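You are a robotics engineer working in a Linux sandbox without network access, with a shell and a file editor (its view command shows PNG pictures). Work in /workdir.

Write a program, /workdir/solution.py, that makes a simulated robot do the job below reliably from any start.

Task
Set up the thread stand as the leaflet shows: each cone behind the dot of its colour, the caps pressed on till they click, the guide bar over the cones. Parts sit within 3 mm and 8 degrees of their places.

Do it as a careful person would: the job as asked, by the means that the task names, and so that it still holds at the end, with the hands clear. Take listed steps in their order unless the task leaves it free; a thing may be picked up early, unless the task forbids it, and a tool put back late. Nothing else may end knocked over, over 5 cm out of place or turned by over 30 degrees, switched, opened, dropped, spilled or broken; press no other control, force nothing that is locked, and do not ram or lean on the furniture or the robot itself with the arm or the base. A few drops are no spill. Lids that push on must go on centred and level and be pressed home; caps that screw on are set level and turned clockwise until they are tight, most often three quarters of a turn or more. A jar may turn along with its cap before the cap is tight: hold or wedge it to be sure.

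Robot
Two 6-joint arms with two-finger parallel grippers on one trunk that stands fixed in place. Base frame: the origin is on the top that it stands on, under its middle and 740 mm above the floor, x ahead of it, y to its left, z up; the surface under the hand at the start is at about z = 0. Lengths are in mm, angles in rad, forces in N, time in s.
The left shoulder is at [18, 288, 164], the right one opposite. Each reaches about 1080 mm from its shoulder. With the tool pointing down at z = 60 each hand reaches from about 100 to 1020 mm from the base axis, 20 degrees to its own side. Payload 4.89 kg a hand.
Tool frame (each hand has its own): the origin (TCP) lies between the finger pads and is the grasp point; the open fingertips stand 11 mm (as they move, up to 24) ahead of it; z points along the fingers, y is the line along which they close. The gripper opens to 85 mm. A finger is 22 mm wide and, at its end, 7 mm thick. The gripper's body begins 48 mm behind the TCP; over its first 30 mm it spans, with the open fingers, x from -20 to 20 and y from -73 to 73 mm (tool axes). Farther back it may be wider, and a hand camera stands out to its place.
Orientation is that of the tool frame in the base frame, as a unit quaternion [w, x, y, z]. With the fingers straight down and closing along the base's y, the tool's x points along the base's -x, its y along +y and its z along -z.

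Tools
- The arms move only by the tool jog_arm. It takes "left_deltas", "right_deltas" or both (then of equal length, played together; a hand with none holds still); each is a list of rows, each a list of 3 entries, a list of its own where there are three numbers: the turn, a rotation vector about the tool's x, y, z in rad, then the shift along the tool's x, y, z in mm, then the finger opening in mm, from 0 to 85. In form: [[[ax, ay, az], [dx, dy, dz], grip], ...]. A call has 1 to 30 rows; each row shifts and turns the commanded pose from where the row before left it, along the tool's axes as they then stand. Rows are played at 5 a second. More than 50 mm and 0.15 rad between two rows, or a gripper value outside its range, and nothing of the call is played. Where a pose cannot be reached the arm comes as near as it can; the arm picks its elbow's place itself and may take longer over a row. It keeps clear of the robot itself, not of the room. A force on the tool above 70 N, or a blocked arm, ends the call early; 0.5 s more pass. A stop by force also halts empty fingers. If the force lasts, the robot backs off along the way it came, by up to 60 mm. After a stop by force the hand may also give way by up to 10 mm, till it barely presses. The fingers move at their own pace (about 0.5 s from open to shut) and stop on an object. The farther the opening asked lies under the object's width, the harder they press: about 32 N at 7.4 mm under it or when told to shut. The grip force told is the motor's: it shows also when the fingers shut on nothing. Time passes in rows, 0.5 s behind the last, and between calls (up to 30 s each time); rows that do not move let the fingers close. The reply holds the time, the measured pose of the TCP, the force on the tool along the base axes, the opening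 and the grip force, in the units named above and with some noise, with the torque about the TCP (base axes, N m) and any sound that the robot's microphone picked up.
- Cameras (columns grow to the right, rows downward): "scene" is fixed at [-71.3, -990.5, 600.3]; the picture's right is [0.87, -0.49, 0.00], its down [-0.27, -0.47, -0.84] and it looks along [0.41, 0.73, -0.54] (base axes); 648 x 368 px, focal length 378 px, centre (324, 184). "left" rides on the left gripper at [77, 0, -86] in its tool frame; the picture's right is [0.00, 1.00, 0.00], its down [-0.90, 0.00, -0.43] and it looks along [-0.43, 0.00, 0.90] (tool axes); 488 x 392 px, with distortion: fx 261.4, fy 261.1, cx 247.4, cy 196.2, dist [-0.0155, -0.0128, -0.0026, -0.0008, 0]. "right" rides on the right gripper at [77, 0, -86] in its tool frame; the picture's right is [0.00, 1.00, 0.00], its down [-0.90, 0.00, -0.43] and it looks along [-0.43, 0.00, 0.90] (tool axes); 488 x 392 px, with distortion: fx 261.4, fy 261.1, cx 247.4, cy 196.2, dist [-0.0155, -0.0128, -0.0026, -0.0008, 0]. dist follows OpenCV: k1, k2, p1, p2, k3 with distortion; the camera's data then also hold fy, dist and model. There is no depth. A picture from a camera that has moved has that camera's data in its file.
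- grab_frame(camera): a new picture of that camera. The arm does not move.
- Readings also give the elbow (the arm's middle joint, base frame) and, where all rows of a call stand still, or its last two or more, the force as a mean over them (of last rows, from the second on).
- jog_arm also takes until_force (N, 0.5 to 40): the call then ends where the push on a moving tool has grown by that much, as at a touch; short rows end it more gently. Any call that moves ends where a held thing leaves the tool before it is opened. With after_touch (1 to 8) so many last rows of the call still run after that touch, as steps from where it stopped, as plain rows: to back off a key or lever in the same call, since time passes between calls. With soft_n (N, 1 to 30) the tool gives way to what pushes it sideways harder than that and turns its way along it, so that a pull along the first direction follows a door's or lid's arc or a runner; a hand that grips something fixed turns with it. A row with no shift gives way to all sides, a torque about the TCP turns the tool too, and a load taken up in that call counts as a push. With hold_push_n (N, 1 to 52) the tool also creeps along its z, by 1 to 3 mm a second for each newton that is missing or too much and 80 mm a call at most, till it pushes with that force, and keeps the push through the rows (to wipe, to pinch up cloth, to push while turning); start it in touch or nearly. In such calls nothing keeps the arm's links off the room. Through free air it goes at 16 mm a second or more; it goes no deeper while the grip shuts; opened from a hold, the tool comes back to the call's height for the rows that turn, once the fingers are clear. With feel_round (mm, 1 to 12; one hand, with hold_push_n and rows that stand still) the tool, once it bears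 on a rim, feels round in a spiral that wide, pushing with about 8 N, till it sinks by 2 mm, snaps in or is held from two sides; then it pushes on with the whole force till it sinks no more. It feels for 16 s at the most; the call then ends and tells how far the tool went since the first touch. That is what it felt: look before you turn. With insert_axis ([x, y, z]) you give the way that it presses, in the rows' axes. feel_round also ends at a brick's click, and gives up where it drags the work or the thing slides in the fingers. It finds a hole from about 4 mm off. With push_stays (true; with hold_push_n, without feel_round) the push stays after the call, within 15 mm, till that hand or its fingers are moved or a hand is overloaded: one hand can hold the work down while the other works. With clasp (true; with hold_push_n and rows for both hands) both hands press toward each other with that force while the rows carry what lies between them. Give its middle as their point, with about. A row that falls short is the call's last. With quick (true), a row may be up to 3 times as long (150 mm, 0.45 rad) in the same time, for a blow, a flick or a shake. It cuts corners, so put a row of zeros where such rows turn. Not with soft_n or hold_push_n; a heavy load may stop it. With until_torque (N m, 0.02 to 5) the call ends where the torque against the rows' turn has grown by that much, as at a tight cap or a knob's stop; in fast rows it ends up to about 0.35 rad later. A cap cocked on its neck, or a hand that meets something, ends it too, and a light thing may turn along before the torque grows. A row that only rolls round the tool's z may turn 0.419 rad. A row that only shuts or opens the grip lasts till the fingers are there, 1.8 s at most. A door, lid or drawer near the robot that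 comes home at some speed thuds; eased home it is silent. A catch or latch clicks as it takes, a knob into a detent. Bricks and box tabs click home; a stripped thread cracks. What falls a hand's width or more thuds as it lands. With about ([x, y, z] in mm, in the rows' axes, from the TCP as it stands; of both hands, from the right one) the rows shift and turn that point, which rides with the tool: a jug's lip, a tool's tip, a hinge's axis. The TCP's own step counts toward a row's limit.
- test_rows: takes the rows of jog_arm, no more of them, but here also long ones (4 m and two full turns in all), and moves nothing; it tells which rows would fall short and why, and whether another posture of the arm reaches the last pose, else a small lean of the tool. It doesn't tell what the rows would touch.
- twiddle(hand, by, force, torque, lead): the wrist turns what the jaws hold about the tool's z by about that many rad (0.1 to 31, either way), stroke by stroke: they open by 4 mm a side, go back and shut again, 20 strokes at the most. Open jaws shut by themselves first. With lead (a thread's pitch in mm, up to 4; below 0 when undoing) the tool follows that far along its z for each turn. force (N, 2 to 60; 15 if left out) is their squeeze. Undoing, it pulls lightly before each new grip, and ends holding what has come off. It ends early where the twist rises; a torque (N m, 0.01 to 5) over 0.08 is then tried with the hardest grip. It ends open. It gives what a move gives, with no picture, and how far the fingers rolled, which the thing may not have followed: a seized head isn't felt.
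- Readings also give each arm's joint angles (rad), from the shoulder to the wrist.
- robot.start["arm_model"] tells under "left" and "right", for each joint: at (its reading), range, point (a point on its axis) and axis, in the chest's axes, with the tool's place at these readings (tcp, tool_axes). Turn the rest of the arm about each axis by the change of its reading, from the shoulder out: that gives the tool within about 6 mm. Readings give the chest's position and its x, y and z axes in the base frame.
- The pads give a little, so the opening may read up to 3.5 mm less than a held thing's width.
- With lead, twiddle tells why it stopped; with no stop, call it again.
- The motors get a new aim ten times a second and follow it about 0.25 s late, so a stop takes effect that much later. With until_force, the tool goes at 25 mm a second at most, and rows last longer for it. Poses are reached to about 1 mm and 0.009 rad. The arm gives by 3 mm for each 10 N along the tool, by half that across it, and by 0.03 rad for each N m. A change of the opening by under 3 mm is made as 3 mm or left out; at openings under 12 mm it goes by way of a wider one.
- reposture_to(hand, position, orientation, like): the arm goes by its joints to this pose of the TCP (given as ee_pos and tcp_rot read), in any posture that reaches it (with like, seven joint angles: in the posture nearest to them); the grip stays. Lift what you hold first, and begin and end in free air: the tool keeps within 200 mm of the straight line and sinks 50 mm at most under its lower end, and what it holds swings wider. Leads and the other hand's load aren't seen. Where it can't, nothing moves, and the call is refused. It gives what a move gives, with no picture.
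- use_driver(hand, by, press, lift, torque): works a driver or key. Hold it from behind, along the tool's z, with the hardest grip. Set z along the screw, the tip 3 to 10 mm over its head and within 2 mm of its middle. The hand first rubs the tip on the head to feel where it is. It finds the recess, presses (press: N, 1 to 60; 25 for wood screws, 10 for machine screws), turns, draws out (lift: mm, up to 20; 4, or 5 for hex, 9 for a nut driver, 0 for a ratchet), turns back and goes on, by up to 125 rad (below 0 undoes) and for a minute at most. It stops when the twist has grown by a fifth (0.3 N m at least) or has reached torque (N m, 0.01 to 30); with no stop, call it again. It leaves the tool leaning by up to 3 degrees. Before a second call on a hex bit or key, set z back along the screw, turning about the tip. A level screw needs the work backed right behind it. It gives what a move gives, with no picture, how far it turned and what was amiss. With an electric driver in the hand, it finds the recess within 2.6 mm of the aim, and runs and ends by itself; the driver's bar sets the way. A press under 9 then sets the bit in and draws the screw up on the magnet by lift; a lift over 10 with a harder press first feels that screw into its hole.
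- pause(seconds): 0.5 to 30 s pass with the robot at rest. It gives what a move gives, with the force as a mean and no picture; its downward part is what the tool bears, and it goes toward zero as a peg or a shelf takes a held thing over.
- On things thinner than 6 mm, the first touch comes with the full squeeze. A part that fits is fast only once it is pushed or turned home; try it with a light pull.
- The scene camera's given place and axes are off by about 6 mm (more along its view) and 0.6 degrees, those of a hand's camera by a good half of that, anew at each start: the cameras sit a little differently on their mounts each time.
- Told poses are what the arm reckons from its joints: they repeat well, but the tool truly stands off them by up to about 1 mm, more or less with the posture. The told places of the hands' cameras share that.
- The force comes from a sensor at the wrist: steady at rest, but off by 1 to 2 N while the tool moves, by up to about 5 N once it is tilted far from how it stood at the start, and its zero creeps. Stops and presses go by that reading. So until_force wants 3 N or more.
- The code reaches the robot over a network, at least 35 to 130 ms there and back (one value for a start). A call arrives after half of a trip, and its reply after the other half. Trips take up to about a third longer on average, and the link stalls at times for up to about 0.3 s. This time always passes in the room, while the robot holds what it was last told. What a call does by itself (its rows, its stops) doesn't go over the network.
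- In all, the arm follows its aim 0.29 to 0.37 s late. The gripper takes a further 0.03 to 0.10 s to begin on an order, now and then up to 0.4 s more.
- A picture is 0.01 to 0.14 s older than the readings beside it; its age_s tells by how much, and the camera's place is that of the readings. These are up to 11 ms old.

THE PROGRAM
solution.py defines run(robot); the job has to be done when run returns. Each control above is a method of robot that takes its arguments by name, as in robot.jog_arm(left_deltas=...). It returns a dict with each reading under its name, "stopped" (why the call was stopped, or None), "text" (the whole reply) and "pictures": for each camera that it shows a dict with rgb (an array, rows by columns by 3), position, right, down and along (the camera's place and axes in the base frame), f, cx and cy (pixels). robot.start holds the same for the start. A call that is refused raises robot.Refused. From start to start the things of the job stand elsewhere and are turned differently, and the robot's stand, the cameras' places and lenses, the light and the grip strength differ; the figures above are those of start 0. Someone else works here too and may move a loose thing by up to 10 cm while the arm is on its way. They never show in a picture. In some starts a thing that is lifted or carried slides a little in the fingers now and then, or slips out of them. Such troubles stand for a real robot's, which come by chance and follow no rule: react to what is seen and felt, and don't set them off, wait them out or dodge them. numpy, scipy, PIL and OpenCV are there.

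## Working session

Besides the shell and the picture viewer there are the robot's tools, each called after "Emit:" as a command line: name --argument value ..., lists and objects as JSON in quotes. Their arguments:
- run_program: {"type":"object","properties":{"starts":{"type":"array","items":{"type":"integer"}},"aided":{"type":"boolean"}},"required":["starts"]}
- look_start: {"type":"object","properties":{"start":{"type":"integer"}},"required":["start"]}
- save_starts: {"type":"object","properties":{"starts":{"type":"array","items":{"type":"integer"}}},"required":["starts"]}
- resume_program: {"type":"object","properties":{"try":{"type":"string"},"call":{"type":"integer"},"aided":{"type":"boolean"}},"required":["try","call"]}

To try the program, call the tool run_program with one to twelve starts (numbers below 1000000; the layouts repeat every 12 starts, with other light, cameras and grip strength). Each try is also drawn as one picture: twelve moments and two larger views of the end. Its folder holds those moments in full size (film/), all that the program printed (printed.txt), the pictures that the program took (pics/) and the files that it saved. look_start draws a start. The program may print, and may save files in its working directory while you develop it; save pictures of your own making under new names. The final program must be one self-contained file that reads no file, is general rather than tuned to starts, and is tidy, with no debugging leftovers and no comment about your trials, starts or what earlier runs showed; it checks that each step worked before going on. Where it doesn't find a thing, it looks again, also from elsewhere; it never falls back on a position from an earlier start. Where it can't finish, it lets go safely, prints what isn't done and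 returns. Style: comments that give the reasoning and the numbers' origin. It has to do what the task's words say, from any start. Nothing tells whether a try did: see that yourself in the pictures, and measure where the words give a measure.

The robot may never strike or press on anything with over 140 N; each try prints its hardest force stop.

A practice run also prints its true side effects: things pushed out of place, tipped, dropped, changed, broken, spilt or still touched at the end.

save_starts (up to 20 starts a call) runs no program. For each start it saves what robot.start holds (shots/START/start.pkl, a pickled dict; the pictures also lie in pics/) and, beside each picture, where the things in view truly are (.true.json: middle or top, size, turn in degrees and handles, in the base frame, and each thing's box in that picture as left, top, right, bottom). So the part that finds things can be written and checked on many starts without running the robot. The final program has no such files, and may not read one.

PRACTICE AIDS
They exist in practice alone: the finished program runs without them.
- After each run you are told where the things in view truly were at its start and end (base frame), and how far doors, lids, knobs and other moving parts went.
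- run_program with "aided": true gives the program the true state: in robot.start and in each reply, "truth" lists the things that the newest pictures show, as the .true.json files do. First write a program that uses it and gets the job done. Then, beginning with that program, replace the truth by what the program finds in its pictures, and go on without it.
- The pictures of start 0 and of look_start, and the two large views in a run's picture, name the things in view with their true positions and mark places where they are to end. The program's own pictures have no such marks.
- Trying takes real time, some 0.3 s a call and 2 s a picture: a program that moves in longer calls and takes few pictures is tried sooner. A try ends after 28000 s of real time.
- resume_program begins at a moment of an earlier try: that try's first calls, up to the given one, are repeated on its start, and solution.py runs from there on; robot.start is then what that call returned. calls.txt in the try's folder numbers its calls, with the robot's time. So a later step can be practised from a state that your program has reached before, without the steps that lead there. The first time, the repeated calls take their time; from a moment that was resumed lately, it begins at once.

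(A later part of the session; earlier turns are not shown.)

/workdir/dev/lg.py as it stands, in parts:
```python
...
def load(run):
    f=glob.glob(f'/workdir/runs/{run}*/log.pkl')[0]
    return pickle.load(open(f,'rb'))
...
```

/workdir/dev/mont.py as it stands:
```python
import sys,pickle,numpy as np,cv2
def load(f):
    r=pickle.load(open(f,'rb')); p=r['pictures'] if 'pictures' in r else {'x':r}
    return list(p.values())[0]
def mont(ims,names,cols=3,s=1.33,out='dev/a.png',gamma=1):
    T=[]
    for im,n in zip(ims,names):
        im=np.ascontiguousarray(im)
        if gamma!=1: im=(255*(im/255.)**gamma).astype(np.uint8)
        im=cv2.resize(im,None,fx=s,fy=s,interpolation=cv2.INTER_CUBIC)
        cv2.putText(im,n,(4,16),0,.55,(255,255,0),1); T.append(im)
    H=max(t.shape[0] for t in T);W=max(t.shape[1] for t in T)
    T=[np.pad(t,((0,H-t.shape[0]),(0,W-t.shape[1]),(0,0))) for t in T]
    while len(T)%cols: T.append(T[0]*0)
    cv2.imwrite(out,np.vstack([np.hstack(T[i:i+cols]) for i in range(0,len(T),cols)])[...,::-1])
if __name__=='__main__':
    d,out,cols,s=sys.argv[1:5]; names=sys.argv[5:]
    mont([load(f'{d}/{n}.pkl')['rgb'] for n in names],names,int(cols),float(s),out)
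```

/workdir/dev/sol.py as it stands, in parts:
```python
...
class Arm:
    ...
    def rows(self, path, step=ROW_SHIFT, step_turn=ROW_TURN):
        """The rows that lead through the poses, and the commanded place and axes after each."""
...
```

```bash
cd /workdir && cat dev/src/20_view.py dev/src/30_find.py dev/src/40_measure.py dev/src/50_room.py; cat dev/lg.py dev/off.py
```

```text
# ---------------------------------------------------------------------------------------------------------------
# Pictures.
# ---------------------------------------------------------------------------------------------------------------

# log(red / green) and log(blue / green) of each colour less those of the table top, which cancels a camera's cast.
# Red, wood and yellow have a paler entry too, for their blurred edges.
TINTS = np.array([(TABLE, 0, 0), (GREY, 0.19, -0.12), (WOOD, 0.55, -0.55), (GREEN, -0.42, -0.5), (BLUE, -0.15, 0.42),
                  (RED, 1.2, -0.17), (RED, 0.8, -0.12), (WOOD, 0.42, -0.38),
                  (YELLOW, 0.42, -1.15), (YELLOW, 0.28, -0.75)], np.float32)


class View:
    """A picture of a hand camera, with a colour name for every pixel; the robot's own parts count as hidden."""

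    def __init__(self, arm, picture, capsules):
        self.arm = arm
        self.tool = frame_of(*arm.measured())
        self.told_point = np.array(picture['position'], float)
        self.told_axes = Rotation.from_matrix(np.array([picture[k] for k in ('right', 'down', 'along')]).T).as_matrix()
        self.focal = np.array([picture['f'], picture.get('fy', picture['f'])])
        self.centre = np.array([picture['cx'], picture['cy']])
        self.distortion = picture.get('dist', [0] * 5)
        self.rgb = np.asarray(picture['rgb'], np.float32)
        self.smooth = cv2.GaussianBlur(self.rgb, (0, 0), 0.8)
        self.labels = self.name_colours(self.hidden(capsules))

    def camera(self, mount=None):
        mount = self.arm.mount if mount is None else mount
        return self.told_point + self.told_axes @ mount[:3], self.told_axes @ turn(mount[3:])

    def depth(self, points):
        point, frame = self.camera()
        return (points - point) @ frame[:, 2]

    def project(self, points, mount=None):
        point, frame = self.camera(mount)
        local = (points - point) @ frame
        # The lens model holds inside the picture only, so far-off directions are clipped to just outside it.
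        depth = np.maximum(local[..., 2], np.hypot(local[..., 0], local[..., 1]) / 2.5 + 1e-6)
        x, y = local[..., 0] / depth, local[..., 1] / depth
        k1, k2, p1, p2 = self.distortion[:4]
        r2 = np.minimum(x * x + y * y, 2.0)
        gain = 1 + k1 * r2 + k2 * r2 * r2
        return np.stack([x * gain + 2 * p1 * x * y + p2 * (r2 + 2 * x * x),
                         y * gain + 2 * p2 * x * y + p1 * (r2 + 2 * y * y)], -1) * self.focal + self.centre

    def cover(self, pieces, grow=0):
        """The pixels that these convex pieces cover."""
        mask = np.zeros(self.rgb.shape[:2], np.uint8)
        for points in pieces:
            if self.depth(points).max() > 10:
                hull = cv2.convexHull(np.round(self.project(points)).astype(np.int32))
                cv2.fillConvexPoly(mask, hull, 1)
        return cv2.dilate(mask, np.ones((2 * grow + 1,) * 2, np.uint8)) > 0

    def hidden(self, capsules):
        hand = [placed(self.tool, piece.reshape(-1, 3)) for piece in hand_pieces(self.arm.width)[:-2]]
        ball = unit(box_corners(*[(-1, 0.01, 1)] * 3))
        arms = [(middle + 1.1 * radius * ball) for start, end, radius in capsules
                for middle in capsule_points(start, end) if self.depth(middle) > 1.2 * radius]
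        # Till the camera is calibrated, the fingers may show some 12 pixels from where they are expected.
        return self.cover(arms, 2) | self.cover(hand, 3 if self.arm.mount.any() else 14)

    def name_colours(self, hidden):
        level = np.log(self.smooth + 4)
        tint = level[..., [0, 2]] - level[..., [1]]
        light = level.mean(2)
        if self.arm.table_tint is None:
            # A camera's first picture shows the middle of the table, whose tint is thus the commonest one.
            counts, a, b = np.histogram2d(*tint[~hidden].T, bins=100, range=[(-1, 1)] * 2)
            i, j = np.unravel_index(cv2.GaussianBlur(counts, (0, 0), 1).argmax(), counts.shape)
            self.arm.table_tint = np.median(tint[~hidden & (np.abs(tint - (a[i], b[j])).max(2) < 0.07)], 0)
        distances = np.linalg.norm((tint - self.arm.table_tint)[..., None, :] - TINTS[:, 1:], axis=-1)
        labels = TINTS[distances.argmin(-1), 0].astype(np.uint8)
        table = (distances[..., 0] < 0.06) & ~hidden
        if table.mean() > 0.03:
            self.arm.table_light = np.median(light[table])
        light -= self.arm.table_light
        # Felt is about 0.55 as bright as the table and white plastic 1.5 times; near black the tint is mere noise.
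        labels[(labels == GREY) & (light > -0.25)] = WHITE
        labels[(light < -1.0) & (distances[..., 0] < 0.35)] = GREY
        # In a pixel that is half table and half dark grey, the brighter table sets most of the tint.
        labels[(labels == TABLE) & (light < -0.3) & (distances[..., 1] < 0.16)] = GREY
        labels[hidden] = labels[[0, -1]] = labels[:, [0, -1]] = HIDDEN      # the rim stands for all beyond it
        return labels

    @staticmethod
    def pick(image, pixels):
        index = np.clip(pixels + 0.5, 0, np.array(image.shape[::-1]) - 1).astype(int)
        return image[index[..., 1], index[..., 0]]

    def label_at(self, pixels):
        return self.pick(self.labels, pixels)

    def colour_at(self, pixels):
        grid = pixels.astype(np.float32)
        return cv2.remap(self.smooth, grid[..., 0], grid[..., 1], cv2.INTER_LINEAR, borderMode=cv2.BORDER_REPLICATE)

    def outline(self, kind, frame, rims=False, spacing=3.0):
        """Points of a thing (in its own frame) that lie on its outline here, their normals in the picture, and the
        colours inside them."""
        loops = [(colour, points, True) for colour, points in PIECES[kind]]
        loops += [(WHITE, circle(*rim), False) for rim in RIMS.get(kind, []) if rims]
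        hulls = []
        for colour, points, solid in loops:
            pixels = self.project(placed(frame, points))
            order = cv2.convexHull(pixels.astype(np.float32), returnPoints=False)[:, 0]
            edges = np.roll(pixels[order], -1, 0) - pixels[order]
            hulls.append((colour, points[order], pixels[order], edges, unit(edges[:, ::-1] * [1, -1] + 1e-12), solid))
        found = []
        for colour, points, _, edges, normals, solid in hulls:
            run = np.r_[0, np.cumsum(np.linalg.norm(edges, axis=1))]
            stations = np.arange(0, run[-1], max(spacing, run[-1] / 150))
            edge = np.searchsorted(run, stations, 'right') - 1
            share = ((stations - run[edge]) / np.diff(run)[edge])[:, None]
            samples = points[edge] * (1 - share) + np.roll(points, -1, 0)[edge] * share
            beside = self.project(placed(frame, samples)) + 1.5 * normals[edge]
            free = np.full(len(samples), colour != METAL or kind == 'mast')
            for _, other, corners, _, other_normals, other_solid in hulls:
                if solid and other_solid and other is not points:
                    free &= (beside @ other_normals.T - (corners * other_normals).sum(1)).max(1) > 0
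            found.append((samples[free], normals[edge][free], np.full(free.sum(), colour)))
        return [np.concatenate(column) for column in zip(*found)]


def agreement(views, kind, frames, behind=()):
    """For each of some nearby frames, the share of the outline that has the thing's colour inside and none outside.
    Stretches in front of the pieces `behind`, which have the same colour, are left out."""
    good, seen = np.zeros(len(frames)), np.zeros(len(frames))
    for view in views:
        points, normals, colours = view.outline(kind, frames[len(frames) // 2])
        pixels = view.project(placed(frames, points))
        inside, outside = view.label_at(pixels - 1.8 * normals), view.label_at(pixels + 2.6 * normals)
        visible = (inside != HIDDEN) & (outside != HIDDEN) & (colours == PIECES[kind][0][0])
        if behind:
            visible &= ~view.pick(view.cover(behind, 4), pixels)
        good += (visible & (inside == colours) & (outside != colours)).sum(1)
        seen += visible.sum(1)
    return good / (seen + 5)


def best_place(views, kind, frame, reach, step, turns=(0.0,)):
    """The place within `reach` of a guess at which a thing agrees best with the pictures."""
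    shifts = np.arange(-int(reach / step), int(reach / step) + 1) * step
    best = Thing(kind, frame, 0.0)
    for angle in turns:
        frames = np.repeat((frame_of(frame[:3, 3], turn(angle * UP) @ frame[:3, :3]))[None], len(shifts) ** 2, 0)
        frames[:, :3, 3] += box_corners(shifts, shifts, (0,))
        scores = agreement(views, kind, frames)
        if scores.max() > best.match:
            best = Thing(kind, frames[scores >= 0.97 * scores.max()].mean(0), scores.max())
    return best


# ---------------------------------------------------------------------------------------------------------------
# Finding things. Patches of colour on which several views agree give guesses; the outlines then decide.
# ---------------------------------------------------------------------------------------------------------------

CELL = 3.0
GRID = np.stack(np.meshgrid(np.arange(-30, 760, CELL), np.arange(-800, 800, CELL), indexing='ij'), -1)
GOOD_MATCH = 0.6


class Plan:
    """The views as seen from above: which colour they show at each place of a level plane."""

    def __init__(self, views):
        self.views, self.levels = views, {}

    def patches(self, colour, z, least, most):
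        """The places (n by 2) of each patch of a colour at a height, if its area lies within the bounds."""
        if z not in self.levels:
            points = np.dstack([GRID, np.full(GRID.shape[:2], z)])
            self.levels[z] = np.array([view.label_at(view.project(points)) for view in self.views])
        labels = self.levels[z]
        mask = (labels == colour).sum(0) > 0.55 * (labels != HIDDEN).sum(0)
        count, index, stats, _ = cv2.connectedComponentsWithStats(mask.astype(np.uint8), connectivity=4)
        return [GRID[index == i] for i in range(1, count) if least < stats[i, cv2.CC_STAT_AREA] * CELL ** 2 < most]


def long_side(places):
    """Middle of a patch's bounding rectangle, and the bearing across its long side."""
    middle, (width, height), degrees = cv2.minAreaRect(places.astype(np.float32))
    return np.array([*middle, 0.0]), np.radians(degrees) + (np.pi / 2 if width > height else 0)


def find_stand(views):
    """The stand and the colours of its dots: four dots of different colours in a row along the edge of a white plate.
    Each view is searched by itself, as this comes before the cameras are calibrated."""
    best, best_colours = Thing('stand', np.eye(4), 0.0), None
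    for view in views:
        plan = Plan([view])
        dots = [(colour, patch.mean(0)) for colour in THREADS for patch in plan.patches(colour, DOT_Z, 35, 450)]
        for (_, first), (_, last) in itertools.permutations(dots, 2):
            if abs(np.linalg.norm(last - first) - np.ptp(ROW)) > 12:
                continue
            frame = upright([*(first + last) / 2, 0], np.arctan2(first[0] - last[0], last[1] - first[1]))
            colours = [next((colour for colour, dot in dots if np.linalg.norm(dot - place[:2]) < 8), None)
                       for place in placed(frame, [(0, y, 0) for y in ROW])]
            match = agreement([view], 'stand', frame[None])[0] if set(colours) == set(THREADS) else 0
            if match > best.match:
                best, best_colours = Thing('stand', frame, match), colours
    return (best, best_colours) if best.match > 0.4 else (None, None)


def find_leaflet(plan, stand):
    """The leaflet, by its foot: the straight near edge of the large white patch that is not the stand."""
    best = None
    for patch in plan.patches(WHITE, 0.0, 15000, np.inf):
        if np.linalg.norm(patch - placed(stand.frame, (PIN_X, 0, 0))[:2], axis=1).min() < 30:
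            patch = patch[placed(np.linalg.inv(stand.frame), np.c_[patch, np.zeros(len(patch))])[:, 0] > 135]
        edge = np.array([patch[patch[:, 1] == y].min(0) for y in np.unique(patch[:, 1])])
        lines = [(edge[i], unit(edge[i + 40] - edge[i])) for i in range(0, len(edge) - 40, 5)]
        runs = [edge[np.abs((edge - start) @ (along[1], -along[0])) < 6] for start, along in lines]
        run = max(runs, key=len, default=[])
        if len(run) * CELL > 250:
            guess = upright([*(run[0] + run[-1]) / 2, 0], -np.arctan(np.polyfit(run[:, 1], run[:, 0], 1)[0]))
            found = best_place(plan.views, 'leaflet', guess, 16, 4)
            if best is None or found.match > best.match:
                best = found
    return best


def find_parts(plan, keep_off):
    """Every loose part that stands as it should, outside the footprints of the things in `keep_off`."""
    guesses = []                       # kind, frame, turns to try
    for kinds, colour, z, area in ((('pad', 'holder'), GREY, 6.0, 1800), (('cap',), WHITE, 6.0, 1100),
                                   *(((name,), colour, 45.0, 2000) for colour, name in THREADS.items())):
        for patch in plan.patches(colour, z, 0.3 * area, 5 * area):
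            # A patch too large for one part may be two that touch.
            middles = [patch.mean(0)]
            if len(patch) * CELL ** 2 > 1.6 * area:
                middles += list(cv2.kmeans(patch.astype(np.float32), 2, None, (cv2.TERM_CRITERIA_MAX_ITER, 20, 0), 2,
                                           cv2.KMEANS_PP_CENTERS)[2])
            guesses += [(kind, upright([*middle, 0]), (0.0,)) for kind in kinds for middle in middles]
    for patch in plan.patches(WOOD, 18.0, 1200, 8000):
        guesses.append(('block', upright([*patch.mean(0), 0]), np.radians(np.arange(-45, 45, 5))))
    for patch in plan.patches(WHITE, 6.0, 3000, 12000):
        middle, yaw = long_side(patch)
        for frame in (upright(middle, yaw), upright(middle, yaw + np.pi)):
            guesses.append(('bar', frame @ frame_of((25.5, 0, 0)), np.radians([-1, 0, 1])))
    found = [best_place(plan.views, kind, frame, 10, 2, turns) for kind, frame, turns in guesses
             if not any(gap(frame[:2, 3], thing) < 8 for thing in keep_off)]
    parts = []
    for thing in sorted(found, key=lambda thing: -thing.match):
        if thing.match > GOOD_MATCH and all(gap(thing.point[:2], other) > 5 for other in parts):
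            parts.append(thing)
    return parts


def gap(place, thing):
    """Distance from a place on the table to a thing's footprint; below zero inside it."""
    hulls = [cv2.convexHull(points[:, :2].astype(np.float32)) for points in thing.pieces()]
    return -max(cv2.pointPolygonTest(hull, tuple(map(float, place)), True) for hull in hulls)


# ---------------------------------------------------------------------------------------------------------------
# Measuring: edges to a fraction of a pixel, the stand's dots, and the cameras' true places on their mounts.
# ---------------------------------------------------------------------------------------------------------------

MOUNT_SPREAD = np.array([3, 3, 6, 0.006, 0.006, 0.006])       # a hand camera's told place is about this far off


def contrast(view, pixels, normals):
    """How much the colour changes across these pixels, in levels a pixel."""
    ahead, behind = view.colour_at(pixels + 0.75 * normals), view.colour_at(pixels - 0.75 * normals)
    return np.linalg.norm(ahead - behind, axis=-1) / 1.5


def nearest_edges(view, pixels, normals, reach):
    """For each pixel, the way along its normal to the strongest edge within reach, and that edge's contrast."""
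    steps = np.arange(-reach - 1, reach + 1.01, 0.25)
    slope = contrast(view, pixels[:, None] + steps[:, None] * normals[:, None], normals[:, None])
    slope = cv2.GaussianBlur(slope, (5, 1), 1.0)
    peak = slope[:, 2:-2].argmax(1) + 2
    before, top, after = (slope[np.arange(len(peak)), peak + i] for i in (-2, 0, 2))
    way = steps[peak] + 0.25 * np.clip((after - before) / (2 * top - before - after + 1e-6), -1, 1)
    return way, np.where((top >= before) & (top >= after), top, 0)


def dots_in(view, stand, colours, reach):
    """The pixel of each dot that shows whole within `reach` pixels of where it is expected, by its place in the row."""
    found = {}
    for index, colour in enumerate(colours):
        rim = view.project(placed(stand.frame, circle(DOT_RADIUS, DOT_Z, (0, ROW[index]))))
        middle = view.project(placed(stand.frame, (0, ROW[index], DOT_Z)))
        area = cv2.contourArea(rim.astype(np.float32))
        _, _, stats, middles = cv2.connectedComponentsWithStats((view.labels == colour).astype(np.uint8))
        near = [m for m, s in zip(middles[1:], stats[1:, cv2.CC_STAT_AREA])
                if 0.2 < s / area < 1.6 and np.linalg.norm(m - middle) < reach]
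        if not near:
            continue
        shift = min(near, key=lambda m: np.linalg.norm(m - middle)) - middle
        tangents = np.roll(rim, -1, 0) - np.roll(rim, 1, 0)
        normals = unit(tangents[:, ::-1] * [1, -1])
        normals *= np.sign(((rim - middle) * normals).sum())
        # Only where white plate lies round the dot: the plate's edge is near, and a pin or a cone may cross it.
        free = view.label_at(rim + shift + 3 * normals) == WHITE
        if free.mean() < 0.6:
            continue
        rim, normals = rim[free], normals[free]
        model = np.c_[normals, np.ones(len(rim))]       # shift, and swelling by blur
        for _ in range(3):
            way, _ = nearest_edges(view, rim + shift, normals, 1)
            fit = np.linalg.lstsq(model, way, rcond=None)[0]
            shift = shift + fit[:2]
        if np.std(way - model @ fit) < 0.3 and abs(fit[2]) < 0.8:
            found[index] = middle + shift
    return found


def fit_stand(views, stand, colours, reach, calibrate=False):
    """The stand as its dots in these views of one camera place it, or None if they don't show where they should.
    With `calibrate`, the camera's place on its mount is fitted as well."""
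    seen = [(view, dots) for view in views if (dots := dots_in(view, stand, colours, reach))]
    if sum(len(dots) for _, dots in seen) < (8 if calibrate else 2):
        return None
    arm = views[0].arm

    def misfit(x):
        frame = upright(x[:3], x[3])
        pixels = [view.project(placed(frame, (0, ROW[i], DOT_Z)), x[4:] if calibrate else None) - pixel
                  for view, dots in seen for i, pixel in dots.items()]
        # What is known beforehand, weighed against 0.25 pixels: the table's height to 0.7 mm, the stand's turn
        # (of use where only two dots show) to 0.01, and the mount as well as it is told.
        known = [x[2] / 0.7, (x[3] - stand.yaw) / 0.01, *(x[4:] / MOUNT_SPREAD[:len(x) - 4])]
        return np.r_[np.ravel(pixels), 0.25 * np.array(known)]

    start = np.r_[stand.point, stand.yaw, arm.mount if calibrate else []]
    fit = least_squares(misfit, start, loss='soft_l1', f_scale=0.5, x_scale='jac')
    if np.percentile(np.abs(fit.fun), 90) > 1.2:
        return None
    if calibrate:
        arm.mount = fit.x[4:]
    return Thing('stand', upright(fit.x[:3], fit.x[3]))


def fit_outline(views, kind, frame_at, spread, start=None, reaches=(4, 2, 1.5)):
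    """Fits the numbers x of frame_at(x) so that a thing's outline and rims lie on the pictures' edges; `spread` says
    how far each is expected from zero. Returns them and the share of the visible outline that found an edge."""
    spread = np.asarray(spread, float)
    x, share = np.zeros(len(spread)) if start is None else np.array(start, float), 0.0
    for reach in reaches:
        marks = []
        for view in views:
            points, normals, _ = view.outline(kind, frame_at(x), rims=True, spacing=2)
            pixels = view.project(placed(frame_at(x), points))
            shown = view.label_at(pixels) != HIDDEN
            if shown.any():
                way, strength = nearest_edges(view, pixels[shown], normals[shown], reach)
                edges = pixels[shown] + way[:, None] * normals[shown]
                marks.append((view, points[shown], normals[shown], edges, np.clip((strength - 1.5) / 6, 0, 1)))
        if not marks:
            return x, 0.0
        weights = np.concatenate([mark[4] for mark in marks])

        def misses(x):
            frame = frame_at(x)
            return np.concatenate([((view.project(placed(frame, points)) - edges) * normals).sum(1)
                                   for view, points, normals, edges, _ in marks])

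        def misfit(x):
            # Wrong edges count little (Cauchy's loss), and neighbouring ones err alike, so each counts as 1.5 pixels.
            miss = misses(x)
            return np.r_[weights * np.sign(miss) * 0.6 * np.sqrt(np.log1p((miss / 0.6) ** 2)) / 1.5, x / spread]

        x = least_squares(misfit, x, x_scale=spread, max_nfev=15).x
        share = np.mean((np.abs(misses(x)) < 1) & (weights > 0.1))
    return x, share


# ---------------------------------------------------------------------------------------------------------------
# Keeping clear. Everything stands on the table, so a map of heights will do: a pose that is clear in it is also
# clear all the way up from there.
# ---------------------------------------------------------------------------------------------------------------

class Room:
    CORNER, SIZE, CELL = np.array([-400.0, -1100.0]), (750, 1100), 2.0

    def __init__(self, things):
        self.pieces = sorted((points for thing in things for points in thing.pieces()), key=lambda p: p[:, 2].max())
        # The wall is somewhere behind the leaflet, so the arms stay in front of the leaflet's back.
        self.wall = max([p[:, 0].max() for thing in things if thing.kind == 'leaflet' for p in thing.pieces()] + [740])
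        self.maps = {}

    def heights(self, margin):
        """The map with every footprint widened by a margin."""
        if margin not in self.maps:
            heights = np.full(self.SIZE, -np.inf, np.float32)
            for points in self.pieces:
                widened = (points[:, None, :2] + circle(margin, 0, count=12)[:, :2]).reshape(-1, 2)
                hull = cv2.convexHull(np.round((widened - self.CORNER)[:, ::-1] / self.CELL * 16).astype(np.int32))
                cv2.fillConvexPoly(heights, hull, float(points[:, 2].max()), shift=4)
            heights[int((self.wall - margin - self.CORNER[0]) / self.CELL):] = 5000
            self.maps[margin] = heights
        return self.maps[margin]

    def overlap(self, points, margin):
        """How far these points would have to rise to be over everything within the margin of them."""
        cells = np.clip(np.round((points[:, :2] - self.CORNER) / self.CELL).astype(int), 0, np.array(self.SIZE) - 1)
        return (self.heights(margin)[cells[:, 0], cells[:, 1]] - points[:, 2]).max()

    def arm_overlap(self, links, q, tool_points, margin):
        """The same for an arm at a pose: its links, and the points that ride with its tool."""
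        return max(self.overlap(placed(frame_of(q[:3], axes(q)), tool_points), margin),
                   *(self.overlap(capsule_points(start, end) - radius * UP, radius + 5) for start, end, radius in links[2:]))


def distance_to(capsules, points):
    """Least distance from some points to the surfaces of some capsules."""
    least = np.inf
    for start, end, radius in capsules:
        along = np.clip((points - start) @ (end - start) / ((end - start) @ (end - start)), 0, 1)
        least = min(least, np.linalg.norm(points - start - along[:, None] * (end - start), axis=1).min() - radius)
    return least


def self_clearance(links, q, tool_points, others):
    """Least distance from an arm's hand, load and wrist to its own foot and upper arm, and to other capsules."""
    near = links[:3] + others
    return min(distance_to(near, placed(frame_of(q[:3], axes(q)), tool_points[::4])),
               *(distance_to(near, capsule_points(start, end)) - radius for start, end, radius in links[5:]))


import pickle,sys,glob,numpy as np,cv2
sys.path.insert(0,'/workdir/dev'); sys.path.insert(0,'/workdir')
from mont import mont
def load(run):
    f=glob.glob(f'/workdir/runs/{run}*/log.pkl')[0]
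    return pickle.load(open(f,'rb'))
def pics(L):
    """list of dict(n,hand,pic,reading,truth,note)"""
    last=L['start']; out=[]
    for n,k,kw,r,note in L['log']:
        if k=='jog_arm': last=r
        if k=='grab_frame': out.append(dict(n=n,hand=kw['camera'],pic=r['pictures'][kw['camera']],reading=last,truth=r.get('truth',[]),note=note))
    return out
if __name__=='__main__':
    P=pics(load(sys.argv[1])); cols=int(sys.argv[2]); s=float(sys.argv[3])
    if len(sys.argv)>4:
        a=sys.argv[4:]; 
        want=set(sum([list(range(int(x.split('-')[0]),int(x.split('-')[-1])+1)) for x in a],[]))
        P=[p for p in P if p['n'] in want]
    mont([p['pic']['rgb'] for p in P],[f"{p['n']} {p['hand'][0]}" for p in P],cols,s,'/workdir/dev/a.png')
from lg import *
import sol as S
np.set_printoptions(linewidth=200,suppress=True,precision=2)
class Fake:
    def __init__(s,start): s.start=start
def views(L,sel=None):
    arms={h:S.Arm(Fake(L['start']),h) for h in ('left','right')}; V=[]
    for p in pics(L):
        if sel and not sel(p): continue
        for a in arms.values(): a.reply=p['reading']; a.point,a.axes=a.measured()
        caps=S.POST+[c for a in arms.values() for c in (a.links(a.q) or [])[:(5 if a.hand==p['hand'] else 8)]]
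        v=S.View(arms[p['hand']],p['pic'],caps); v.n=p['n']; v.truth=p['truth']; v.note=p['note']; V.append(v)
    return arms,V
PAL=np.array([(90,130,170),(60,60,60),(255,255,255),(170,110,50),(255,0,0),(0,200,0),(0,0,255),(255,230,0),(0,255,255),(120,0,120)],np.uint8)
def draw(v,things,s=2,rims=True,gamma=1):
    im=cv2.resize((255*(v.rgb/255)**gamma).astype(np.uint8),None,fx=s,fy=s,interpolation=cv2.INTER_CUBIC)
    for t in things:
        P,N,C=v.outline(t.kind,t.frame,rims)
        uv=v.project(S.placed(t.frame,P))
        for u in uv[v.label_at(uv)!=S.HIDDEN]: cv2.circle(im,tuple(np.round(((u+.5)*s-.5)*16).astype(int)),10,(255,0,255),-1,cv2.LINE_AA,4)
    return im
KIND={'felt pad':'pad','cone holder':'holder','spool cap':'cap','square mast':'mast','thread guide bar':'bar','thread stand base':'stand',**{f'{c} thread cone':c for c in S.THREADS.values()}}
def true_things(T):
    out=[]
    for t in T:
        if t['name'] not in KIND: continue
        k=KIND[t['name']]; y=np.radians(t['yaw']+90); p=np.array([*t['centre'][:2],t['foot_top_z'][0]]); ex=np.array([np.cos(y),np.sin(y),0])
        if k=='bar': p=p+25.5*ex
        if k=='stand': p=p-51*ex
        out.append(S.Thing(k,S.upright(p,y)))
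    return out
def all_truth(L):
    T=[]
    for n,k,kw,r,_ in L['log']:
        for t in r.get('truth',[]):
            if not any(t['name']==u['name'] and np.linalg.norm(np.array(t['centre'])-u['centre'])<10 for u in T): T.append(t)
    return T
if __name__=='__main__':
    import time; t=time.time()
    L=load(sys.argv[1]); arms,V=views(L); print(time.time()-t,[a.table_tint for a in arms.values()])
    V=[V[i] for i in (0,3,4,6,10,11)]
    mont([PAL[v.labels] for v in V]+[np.where((v.labels==S.HIDDEN)[...,None],v.rgb*.8+[50,0,50],v.rgb).astype(np.uint8) for v in V[:2]],[str(v.n) for v in V+V[:2]],4,1,'/workdir/dev/a.png')
```

Emit:
run_program --starts '[36,37]' --aided true

```text
start 36: the program ran to its end; ended at 451 s after 384 calls; force stops 0; side effects: ts blue is still touched; picture: runs/013_start36/film.png
truly, at the start (base frame, mm): thread stand base middle [367.0, -152.0, 74.0], turned -89.0 degrees; felt pad middle [329.0, 262.0, 5.0], turned -35.0 degrees; cone holder middle [168.0, -341.0, 24.0], turned -46.0 degrees; yellow thread cone middle [427.0, -454.0, 53.0], turned -82.0 degrees; felt pad middle [269.0, 72.0, 5.0], turned -94.0 degrees; cone holder middle [209.0, -501.0, 24.0], turned 82.0 degrees; green thread cone middle [433.0, 91.0, 53.0], turned -98.0 degrees; felt pad middle [520.0, 9.0, 5.0], turned -113.0 degrees; cone holder middle [518.0, -214.0, 24.0], turned 158.0 degrees; red thread cone middle [485.0, -336.0, 53.0], turned -86.0 degrees; felt pad middle [282.0, 380.0, 5.0], turned -13.0 degrees; blue thread cone middle [509.0, 205.0, 53.0], turned 41.0 degrees; square mast middle [557.0, -550.0, 111.0], turned -121.0 degrees; thread guide bar middle [197.0, -147.0, 13.0], turned -78.0 degrees; spool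 cap middle [339.0, 182.0, 8.0], turned -88.0 degrees; spool cap middle [341.0, -485.0, 8.0], turned 39.0 degrees
truly, at the end (base frame, mm): thread stand base middle [367.0, -152.0, 74.0], turned -89.0 degrees; felt pad middle [357.0, -109.0, 23.0], turned -36.0 degrees; cone holder middle [359.0, -194.0, 51.0], turned -73.0 degrees; yellow thread cone middle [427.0, -454.0, 53.0], turned -82.0 degrees; felt pad middle [359.0, -194.0, 23.0], turned -65.0 degrees; cone holder middle [357.0, -110.0, 51.0], turned 79.0 degrees; green thread cone middle [433.0, 91.0, 53.0], turned -98.0 degrees; felt pad middle [357.0, -25.0, 23.0], turned -136.0 degrees; cone holder middle [361.0, -279.0, 42.0], turned 107.0 degrees; red thread cone middle [485.0, -336.0, 53.0], turned -86.0 degrees; felt pad middle [282.0, 380.0, 5.0], turned -14.0 degrees; cone holder middle [356.0, -24.0, 51.0], turned 15.0 degrees; blue thread cone middle [361.0, -280.0, 172.0], turned 42.0 degrees; square mast middle [557.0, -550.0, 111.0], turned -121.0 degrees; thread guide bar middle [197.0, -147.0, 13.0], turned -78.0 degrees; spool cap middle [339.0, 182.0, 8.0], turned -88.0 degrees
pad: the fingers shut to 47.1 mm on the felt pad
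holder: the fingers shut to 0.0 mm on the cone holder
blue: the blue cone stops -9.0 mm over its seat
cpu 20

start 37: the program ran to its end; ended at 109 s after 86 calls; force stops 0; side effects: ts pad2 is still touched; picture: runs/013_start37/film.png
truly, at the start (base frame, mm): thread stand base middle [356.0, 100.0, 74.0], turned -91.0 degrees; felt pad middle [253.0, 482.0, 5.0], turned -179.0 degrees; cone holder middle [306.0, -405.0, 24.0], turned 149.0 degrees; yellow thread cone middle [418.0, -219.0, 53.0], turned -114.0 degrees; felt pad middle [351.0, 496.0, 5.0], turned 3.0 degrees; cone holder middle [113.0, 1.0, 24.0], turned -65.0 degrees; green thread cone middle [469.0, 330.0, 53.0], turned -4.0 degrees; felt pad middle [511.0, 243.0, 5.0], turned -28.0 degrees; cone holder middle [246.0, -249.0, 24.0], turned -95.0 degrees; red thread cone middle [487.0, -25.0, 53.0], turned -170.0 degrees; blue thread cone middle [478.0, 434.0, 53.0], turned -143.0 degrees; square mast middle [355.0, -318.0, 111.0], turned -99.0 degrees; thread guide bar middle [222.0, 139.0, 13.0], turned 91.0 degrees; spool cap middle [258.0, 359.0, 8.0], turned -124.0 degrees; spool cap middle [331.0, -221.0, 8.0], turned -125.0 degrees; spool cap middle [376.0, 346.0, 8.0], turned -89.0 degrees
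truly, at the end (base frame, mm): thread stand base middle [356.0, 100.0, 74.0], turned -91.0 degrees; cone holder middle [306.0, -405.0, 24.0], turned 149.0 degrees; yellow thread cone middle [418.0, -219.0, 53.0], turned -114.0 degrees; green thread cone middle [469.0, 330.0, 53.0], turned -4.0 degrees; felt pad middle [345.0, -28.0, 186.0], turned -16.0 degrees; cone holder middle [246.0, -249.0, 24.0], turned -95.0 degrees; red thread cone middle [487.0, -25.0, 53.0], turned -170.0 degrees; blue thread cone middle [478.0, 434.0, 53.0], turned -143.0 degrees; square mast middle [355.0, -318.0, 111.0], turned -99.0 degrees; thread guide bar middle [222.0, 139.0, 13.0], turned 91.0 degrees; spool cap middle [331.0, -221.0, 8.0], turned -125.0 degrees; spool cap middle [376.0, 346.0, 8.0], turned -89.0 degrees; spool cap middle [212.0, -75.0, 8.0], turned -57.0 degrees; mast holder middle [355.0, -318.0, 18.0], turned -99.0 degrees; leaflet middle [694.0, 144.0, 133.0], turned -90.0 degrees
pad: stopped in row 12 (left hand): the held thing left the tool; the commanded pose is now the measured one
cpu 7
```

View /workdir/runs/013_start36/film.png

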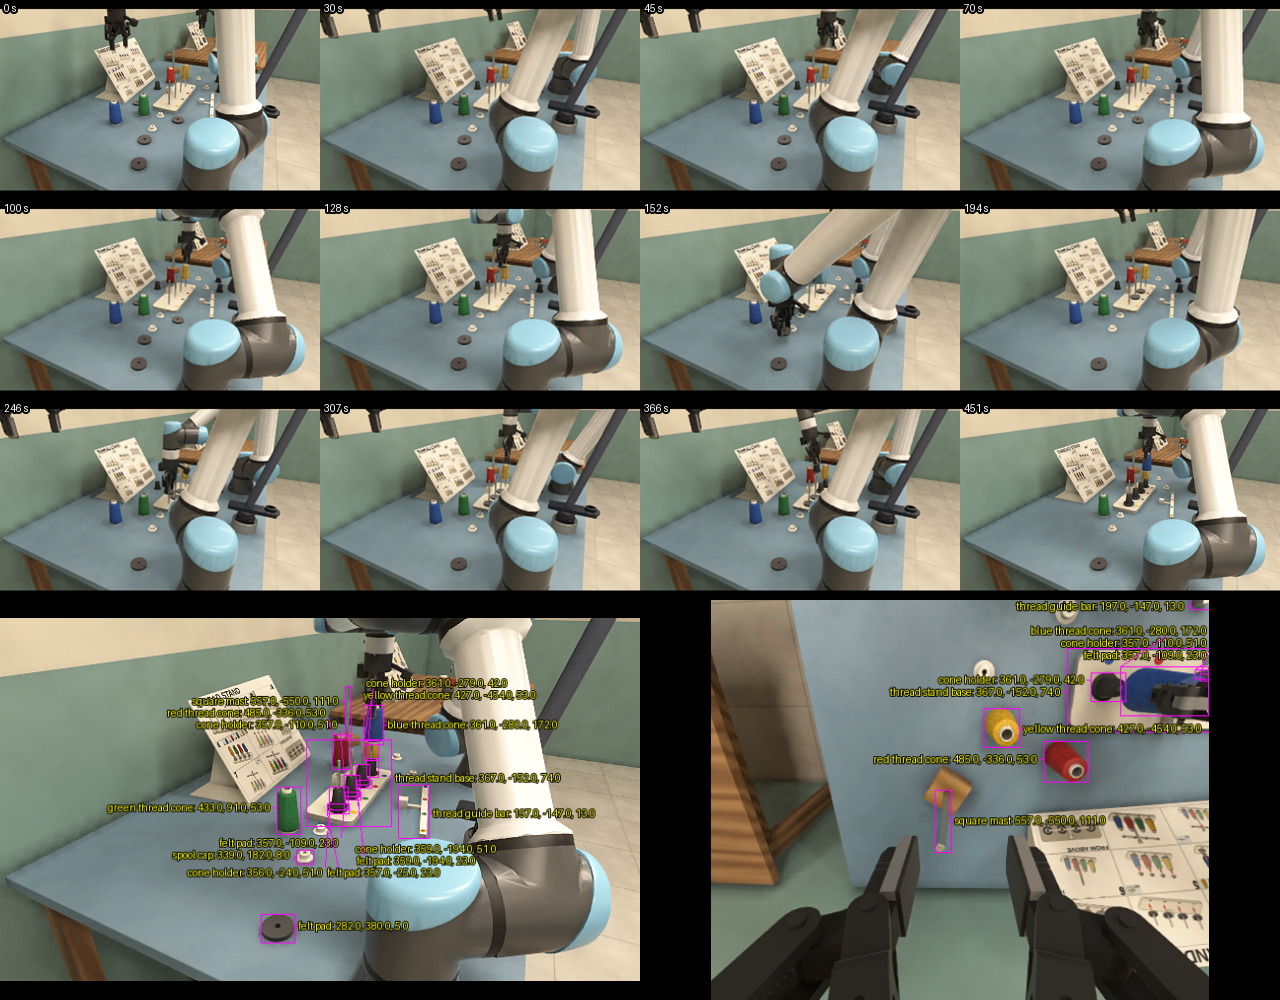

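```bash
cd /workdir && cat > dev/tr.py <<'EOF'
# trace a run: python3 dev/tr.py RUN [from to] [-v]
from lg import *
import sol as S
np.set_printoptions(linewidth=200,suppress=True,precision=1)
a=[x for x in sys.argv[1:] if x[0]!='-']; V='-v' in sys.argv
L=load(a[0]); lo=int(a[1]) if len(a)>1 else 0; hi=int(a[2]) if len(a)>2 else 1e9
def f(x):
    if isinstance(x,np.ndarray):
        if x.shape==(4,4): return f"[{x[0,3]:.1f} {x[1,3]:.1f} {x[2,3]:.1f} lean {np.degrees(x[0,2]):.1f} {np.degrees(x[1,2]):.1f}]"
        return str(np.round(x,3).tolist())
    if isinstance(x,(float,np.floating)): return f'{x:.2f}'
    return str(x)
for n,k,kw,r,notes in L['log']:
    if not lo<=n<=hi: continue
    for t in notes: print(n,'  #',*[f(x) for x in t if x is not None])
    if k=='jog_arm':
        h='left' if 'left_deltas' in kw else 'right'; rows=kw[h+'_deltas']
        heard=[l for l in r['text'].split('\n') if 'heard' in l or 'leant' in l]
        if V or r['stopped'] or heard:
            print(n,f"t{r['t']:.0f}",h[0],len(rows),'g',rows[-1][2],np.array(r[h+'_ee_pos']),'w',r[h+'_width'],'gf',r[h+'_gripper_force'],'F',np.array(r[h+'_contact_force']),(r['stopped'] or '')[:70],*heard)
    elif V and k=='grab_frame': print(n,'pic')
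EOF
python3 dev/tr.py 013_start36; python3 dev/tr.py 013_start37 66 90 -v
```

```text
72   # locate pad [520.0 9.4 -0.2 lean 0.0 0.0] 0.94 0.90
74 t95 l 2 g 50.0 [520.6  10.1  22.3] w 51.1 gf 0.5 F [-0.3 -0.1 -0.3] stopped in row 2 (left hand): the held thing left the tool; the comman
79   # load pad [363.2 -279.3 169.9 lean 0.4 -0.2] [-0.226, 0.099, 0.032, 0.001] 0.21
88   # check pad [361.7 -279.0 18.1 lean 0.0 0.0] 0.00
91   # locate pad [269.0 72.0 -0.2 lean 0.0 0.0] 0.94 0.99
98   # load pad [358.9 -194.1 171.2 lean 0.0 -0.1] [-0.941, 0.223, -0.311, 0.0] 0.78
107   # check pad [359.5 -193.9 17.9 lean 0.0 0.0] 0.85
110   # locate pad [329.0 262.8 -0.2 lean 0.0 0.0] 0.94 1.00
112 t151 l 2 g 50.0 [328.5 263.2  22.3] w 50.8 gf 2.0 F [-0.1 -0.5 -0.6] stopped in row 2 (left hand): the held thing left the tool; the comman
117   # load pad [358.1 -108.5 170.8 lean 0.3 0.1] [-0.534, 0.216, -0.252, 0.001] 0.87
126   # check pad [357.5 -108.7 17.9 lean 0.0 0.0] 0.85
192   # locate pad [282.2 379.9 -0.1 lean 0.0 0.0] 0.94 0.98
195   # trouble pad the fingers shut to 47.1 mm on the felt pad
231   # locate pad [519.2 9.5 -0.3 lean 0.0 0.0] 0.94 0.96
238   # load pad [354.9 -23.0 170.6 lean 0.6 0.2] [0.052, 0.556, 0.598, 0.011] 0.80
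247   # check pad [354.4 -24.1 17.7 lean 0.0 0.0] 0.81
250   # locate holder [516.5 -213.3 -0.0 lean 0.0 0.0] 0.93 1.00
253   # trouble holder the fingers shut to 0.0 mm on the cone holder
291   # locate holder [492.6 -262.0 -0.0 lean 0.0 0.0] 0.93 1.00
298   # load holder [360.7 -278.3 170.0 lean -0.2 0.2] [0.139, 0.838, 0.301, -0.002] 1.00
307   # check holder [360.0 -278.6 26.6 lean 0.0 0.0] 0.00
310   # locate holder [167.1 -340.1 0.0 lean 0.0 0.0] 0.92 1.00
317   # load holder [357.6 -192.4 170.9 lean 0.5 -0.0] [0.218, 0.867, -0.032, 0.007] 0.80
326   # check holder [358.2 -193.9 26.8 lean 0.0 0.0] 0.43
329   # locate holder [208.4 -499.8 0.0 lean 0.0 0.0] 0.93 0.97
336   # load holder [355.4 -108.9 169.5 lean -0.5 0.0] [0.44, 0.654, 0.171, -0.006] 0.87
345   # check holder [356.5 -109.2 26.6 lean 0.0 0.0] 0.43
348   # locate holder [233.8 -659.6 0.1 lean 0.0 0.0] 0.93 0.99
355   # load holder [355.0 -22.7 170.3 lean 0.1 -0.1] [-0.335, 1.048, 0.193, -0.001] 0.98
364   # check holder [354.3 -24.5 26.9 lean 0.0 0.0] 0.43
369   # locate blue [508.9 205.9 0.1 lean 0.0 0.0] 0.95 0.91
376   # load blue [358.4 -278.2 170.2 lean 0.2 -0.1] [-0.119, 0.285, 0.003, 0.003] 0.75
382   # seat blue -9.01 False
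382   # trouble blue the blue cone stops -9.0 mm over its seat
67 t83 l 6 g 85.0 [349.4 138.4 190. ] w 85.1 gf 0.1 F [ 0.3 -0.2 -0.4] 
68 pic
70 t88 l 11 g 64 [512.7 242.   93.6] w 64.4 gf 0.0 F [0.3 0.6 0.2] 
71 pic
72   # locate pad [512.3 242.5 -0.0 lean 0.0 0.0] 0.94 1.00
72 t90 l 1 g 64 [512.  242.5  77.7] w 64.4 gf 0.0 F [0.7 0.3 0.1] 
73 t93 l 12 g 64 [512.7 242.2  22.6] w 64.4 gf 0.1 F [0.5 0.5 0.4] 
74 t94 l 2 g 50.0 [512.7 242.1  22.9] w 50.0 gf 2.2 F [0.3 0.3 1. ] 
75 t96 l 4 g 50.0 [512.7 242.   62.7] w 50.0 gf 1.3 F [ 0.7  0.6 -0.3] 
77 t99 l 13 g 50.0 [345.3 -28.6 193.2] w 50.0 gf 1.3 F [0.4 0.3 0. ] 
78 pic
79   # load pad [344.7 -29.0 170.5 lean 0.1 -0.2] [-0.012, -0.486, -0.278, 0.002] 0.73
79 t100 l 1 g 50.0 [345.5 -27.3 189.6] w 50.0 gf 1.2 F [0.8 0.1 0.2] 
80 t101 l 1 g 50.0 [345.2 -28.2 184. ] w 50.0 gf 1.8 F [0.4 0.3 0.3] 
81 t102 l 1 g 50.0 [345.  -28.  176.2] w 50.0 gf 1.0 F [0.4 0.2 0.4] 
82 t104 l 8 g 50.0 [345.8 -28.5 164.5] w 49.6 gf 1.4 F [ 0.5  0.3 -0.1] 
83 t107 l 12 g 50.0 [346.1 -28.3 105.7] w 50.0 gf 0.8 F [0.5 0.3 0.2] stopped in row 12 (left hand): the held thing left the tool; the comma
84   # trouble pad stopped in row 12 (left hand): the held thing left the tool; the commanded pose is now the measured one
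84 pic
85 t109 l 3 g 50.0 [346.  -28.1 205.9] w 49.6 gf 1.4 F [ 0.4  0.2 -0.3] 
86 pic
```

```bash
cd /workdir && python3 dev/tr.py 013_start36 70 88 -v; python3 dev/tr.py 013_start36 91 97 -v; python3 dev/tr.py 013_start36 110 114 -v; python3 dev/tr.py 013_start36 190 196 -v; python3 dev/tr.py 013_start36 231 236 -v;  python3 dev/tr.py 013_start36 248 254 -v; python3 dev/lg.py 013_start36 4 0.8 71 78 87 97 106 191 195 249 253 306 325 375
```

```text
70 t89 l 10 g 64 [519.6   9.7  93.6] w 64.5 gf 0.1 F [-0.3 -0.5 -0.2] 
71 pic
72   # locate pad [520.0 9.4 -0.2 lean 0.0 0.0] 0.94 0.90
72 t90 l 1 g 64 [520.6   9.9  77.5] w 64.5 gf 0.0 F [-0.2 -0.2  0. ] 
73 t93 l 12 g 64 [520.7  10.2  22.8] w 64.5 gf 0.0 F [-0.3 -0.2 -0.4] 
74 t95 l 2 g 50.0 [520.6  10.1  22.3] w 51.1 gf 0.5 F [-0.3 -0.1 -0.3] stopped in row 2 (left hand): the held thing left the tool; the comman
75 t96 l 4 g 50.0 [520.3  10.2  62.6] w 50.5 gf 0.0 F [ 0.   0.2 -0.3] 
77 t100 l 14 g 50.0 [ 363.2 -279.5  192.4] w 50.5 gf 0.0 F [ 0.1  0.1 -0.6] 
78 pic
79   # load pad [363.2 -279.3 169.9 lean 0.4 -0.2] [-0.226, 0.099, 0.032, 0.001] 0.21
79 t102 l 1 g 50.0 [ 361.7 -279.2  189.4] w 50.5 gf 0.1 F [-0.1 -0.1  0. ] 
80 t102 l 1 g 50.0 [ 362.  -279.4  183.1] w 50.5 gf 0.0 F [-0.1  0.  -0.1] 
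81 t104 l 1 g 50.0 [ 361.6 -278.6  176.1] w 50.5 gf 0.1 F [-0.5 -0.1 -0.3] 
82 t106 l 8 g 50.0 [ 361.5 -278.5  164.6] w 50.5 gf 0.0 F [-0.4  0.2  0.1] 
83 t109 l 12 g 50.0 [ 361.4 -278.7  105.8] w 50.5 gf 0.1 F [ 0.  -0.4  0.1] 
84 t110 l 2 g 64.0 [ 361.4 -278.7  105.7] w 64.5 gf 0.0 F [-0.1  0.1 -0.2] 
86 t112 l 6 g 64.0 [ 312.  -280.   218.8] w 64.5 gf 0.0 F [ 0.  -0.1 -0.2] 
87 pic
88   # check pad [361.7 -279.0 18.1 lean 0.0 0.0] 0.00
91   # locate pad [269.0 72.0 -0.2 lean 0.0 0.0] 0.94 0.99
91 t118 l 1 g 64 [268.1  71.8  77.9] w 64.5 gf 0.0 F [ 0.3 -0.6 -0.2] 
92 t121 l 12 g 64 [268.3  71.5  22.4] w 64.5 gf 0.0 F [-0.2  0.  -0.2] 
93 t122 l 2 g 50.0 [268.2  71.6  22.8] w 49.6 gf 1.2 F [-0.4  0.2  0.9] 
94 t124 l 4 g 50.0 [267.6  71.8  62.2] w 49.3 gf 1.2 F [-0.3  0.1 -0.7] 
96 t127 l 12 g 50.0 [ 357.5 -194.4  193.9] w 49.3 gf 1.1 F [-0.1  0.3 -0.3] 
97 pic
110   # locate pad [329.0 262.8 -0.2 lean 0.0 0.0] 0.94 1.00
110 t146 l 1 g 64 [328.8 262.8  77.5] w 64.5 gf 0.1 F [-0.5  0.1 -0.2] 
111 t149 l 12 g 64 [329.1 262.4  22. ] w 64.5 gf 0.0 F [-0.4  0.2 -0.2] 
112 t151 l 2 g 50.0 [328.5 263.2  22.3] w 50.8 gf 2.0 F [-0.1 -0.5 -0.6] stopped in row 2 (left hand): the held thing left the tool; the comman
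113 t152 l 4 g 50.0 [328.4 263.4  62.2] w 50.5 gf 1.6 F [-0.4 -0.1 -0.8] 
190 t183 l 21 g 64 [282.8 381.1  95.8] w 64.5 gf 0.0 F [-0.3  0.3  0. ] 
191 pic
192   # locate pad [282.2 379.9 -0.1 lean 0.0 0.0] 0.94 0.98
192 t184 l 1 g 64 [284.  379.7  79.8] w 64.5 gf 0.0 F [-0.2  0.4  0. ] 
193 t187 l 11 g 64 [284.9 380.1  24.7] w 64.5 gf 0.2 F [0.5 0.1 0. ] 
194 t189 l 2 g 50.0 [285.  380.1  25.2] w 47.1 gf 1.6 F [0.3 0.1 1.3] 
195   # trouble pad the fingers shut to 47.1 mm on the felt pad
195 pic
231   # locate pad [519.2 9.5 -0.3 lean 0.0 0.0] 0.94 0.96
231 t229 r 1 g 64 [519.1  10.1  77.3] w 63.9 gf 0.1 F [ 0.1 -0.5  0.2] 
232 t232 r 11 g 64 [519.4   9.6  22.4] w 63.9 gf 0.0 F [ 0.  -0.3  0.3] 
233 t233 r 2 g 50.0 [519.4   9.6  22.6] w 50.5 gf 2.0 F [-0.3 -0.6  1. ] 
234 t234 r 4 g 50.0 [519.    9.5  62. ] w 50.8 gf 1.9 F [ 0.  -0.7 -0.6] 
236 t237 r 9 g 50.0 [355.2 -23.5 194.1] w 50.5 gf 1.5 F [ 0.6 -0.1  0.2] 
248 t253 r 12 g 41 [ 516.7 -213.1  124.6] w 41.5 gf 0.1 F [-0.6 -0.7  0.4] 
249 pic
250   # locate holder [516.5 -213.3 -0.0 lean 0.0 0.0] 0.93 1.00
250 t254 r 1 g 41 [ 516.7 -213.2  109.9] w 41.5 gf 0.1 F [ 0.  -0.4 -0.6] 
251 t258 r 12 g 41 [ 516.5 -213.    54.7] w 41.5 gf 0.1 F [0.4 0.1 0.1] 
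252 t259 r 2 g 0.0 [ 516.5 -213.    54.6] w 0.0 gf 32.9 F [0.1 0.7 0.3] 
253   # trouble holder the fingers shut to 0.0 mm on the cone holder
253 pic
```

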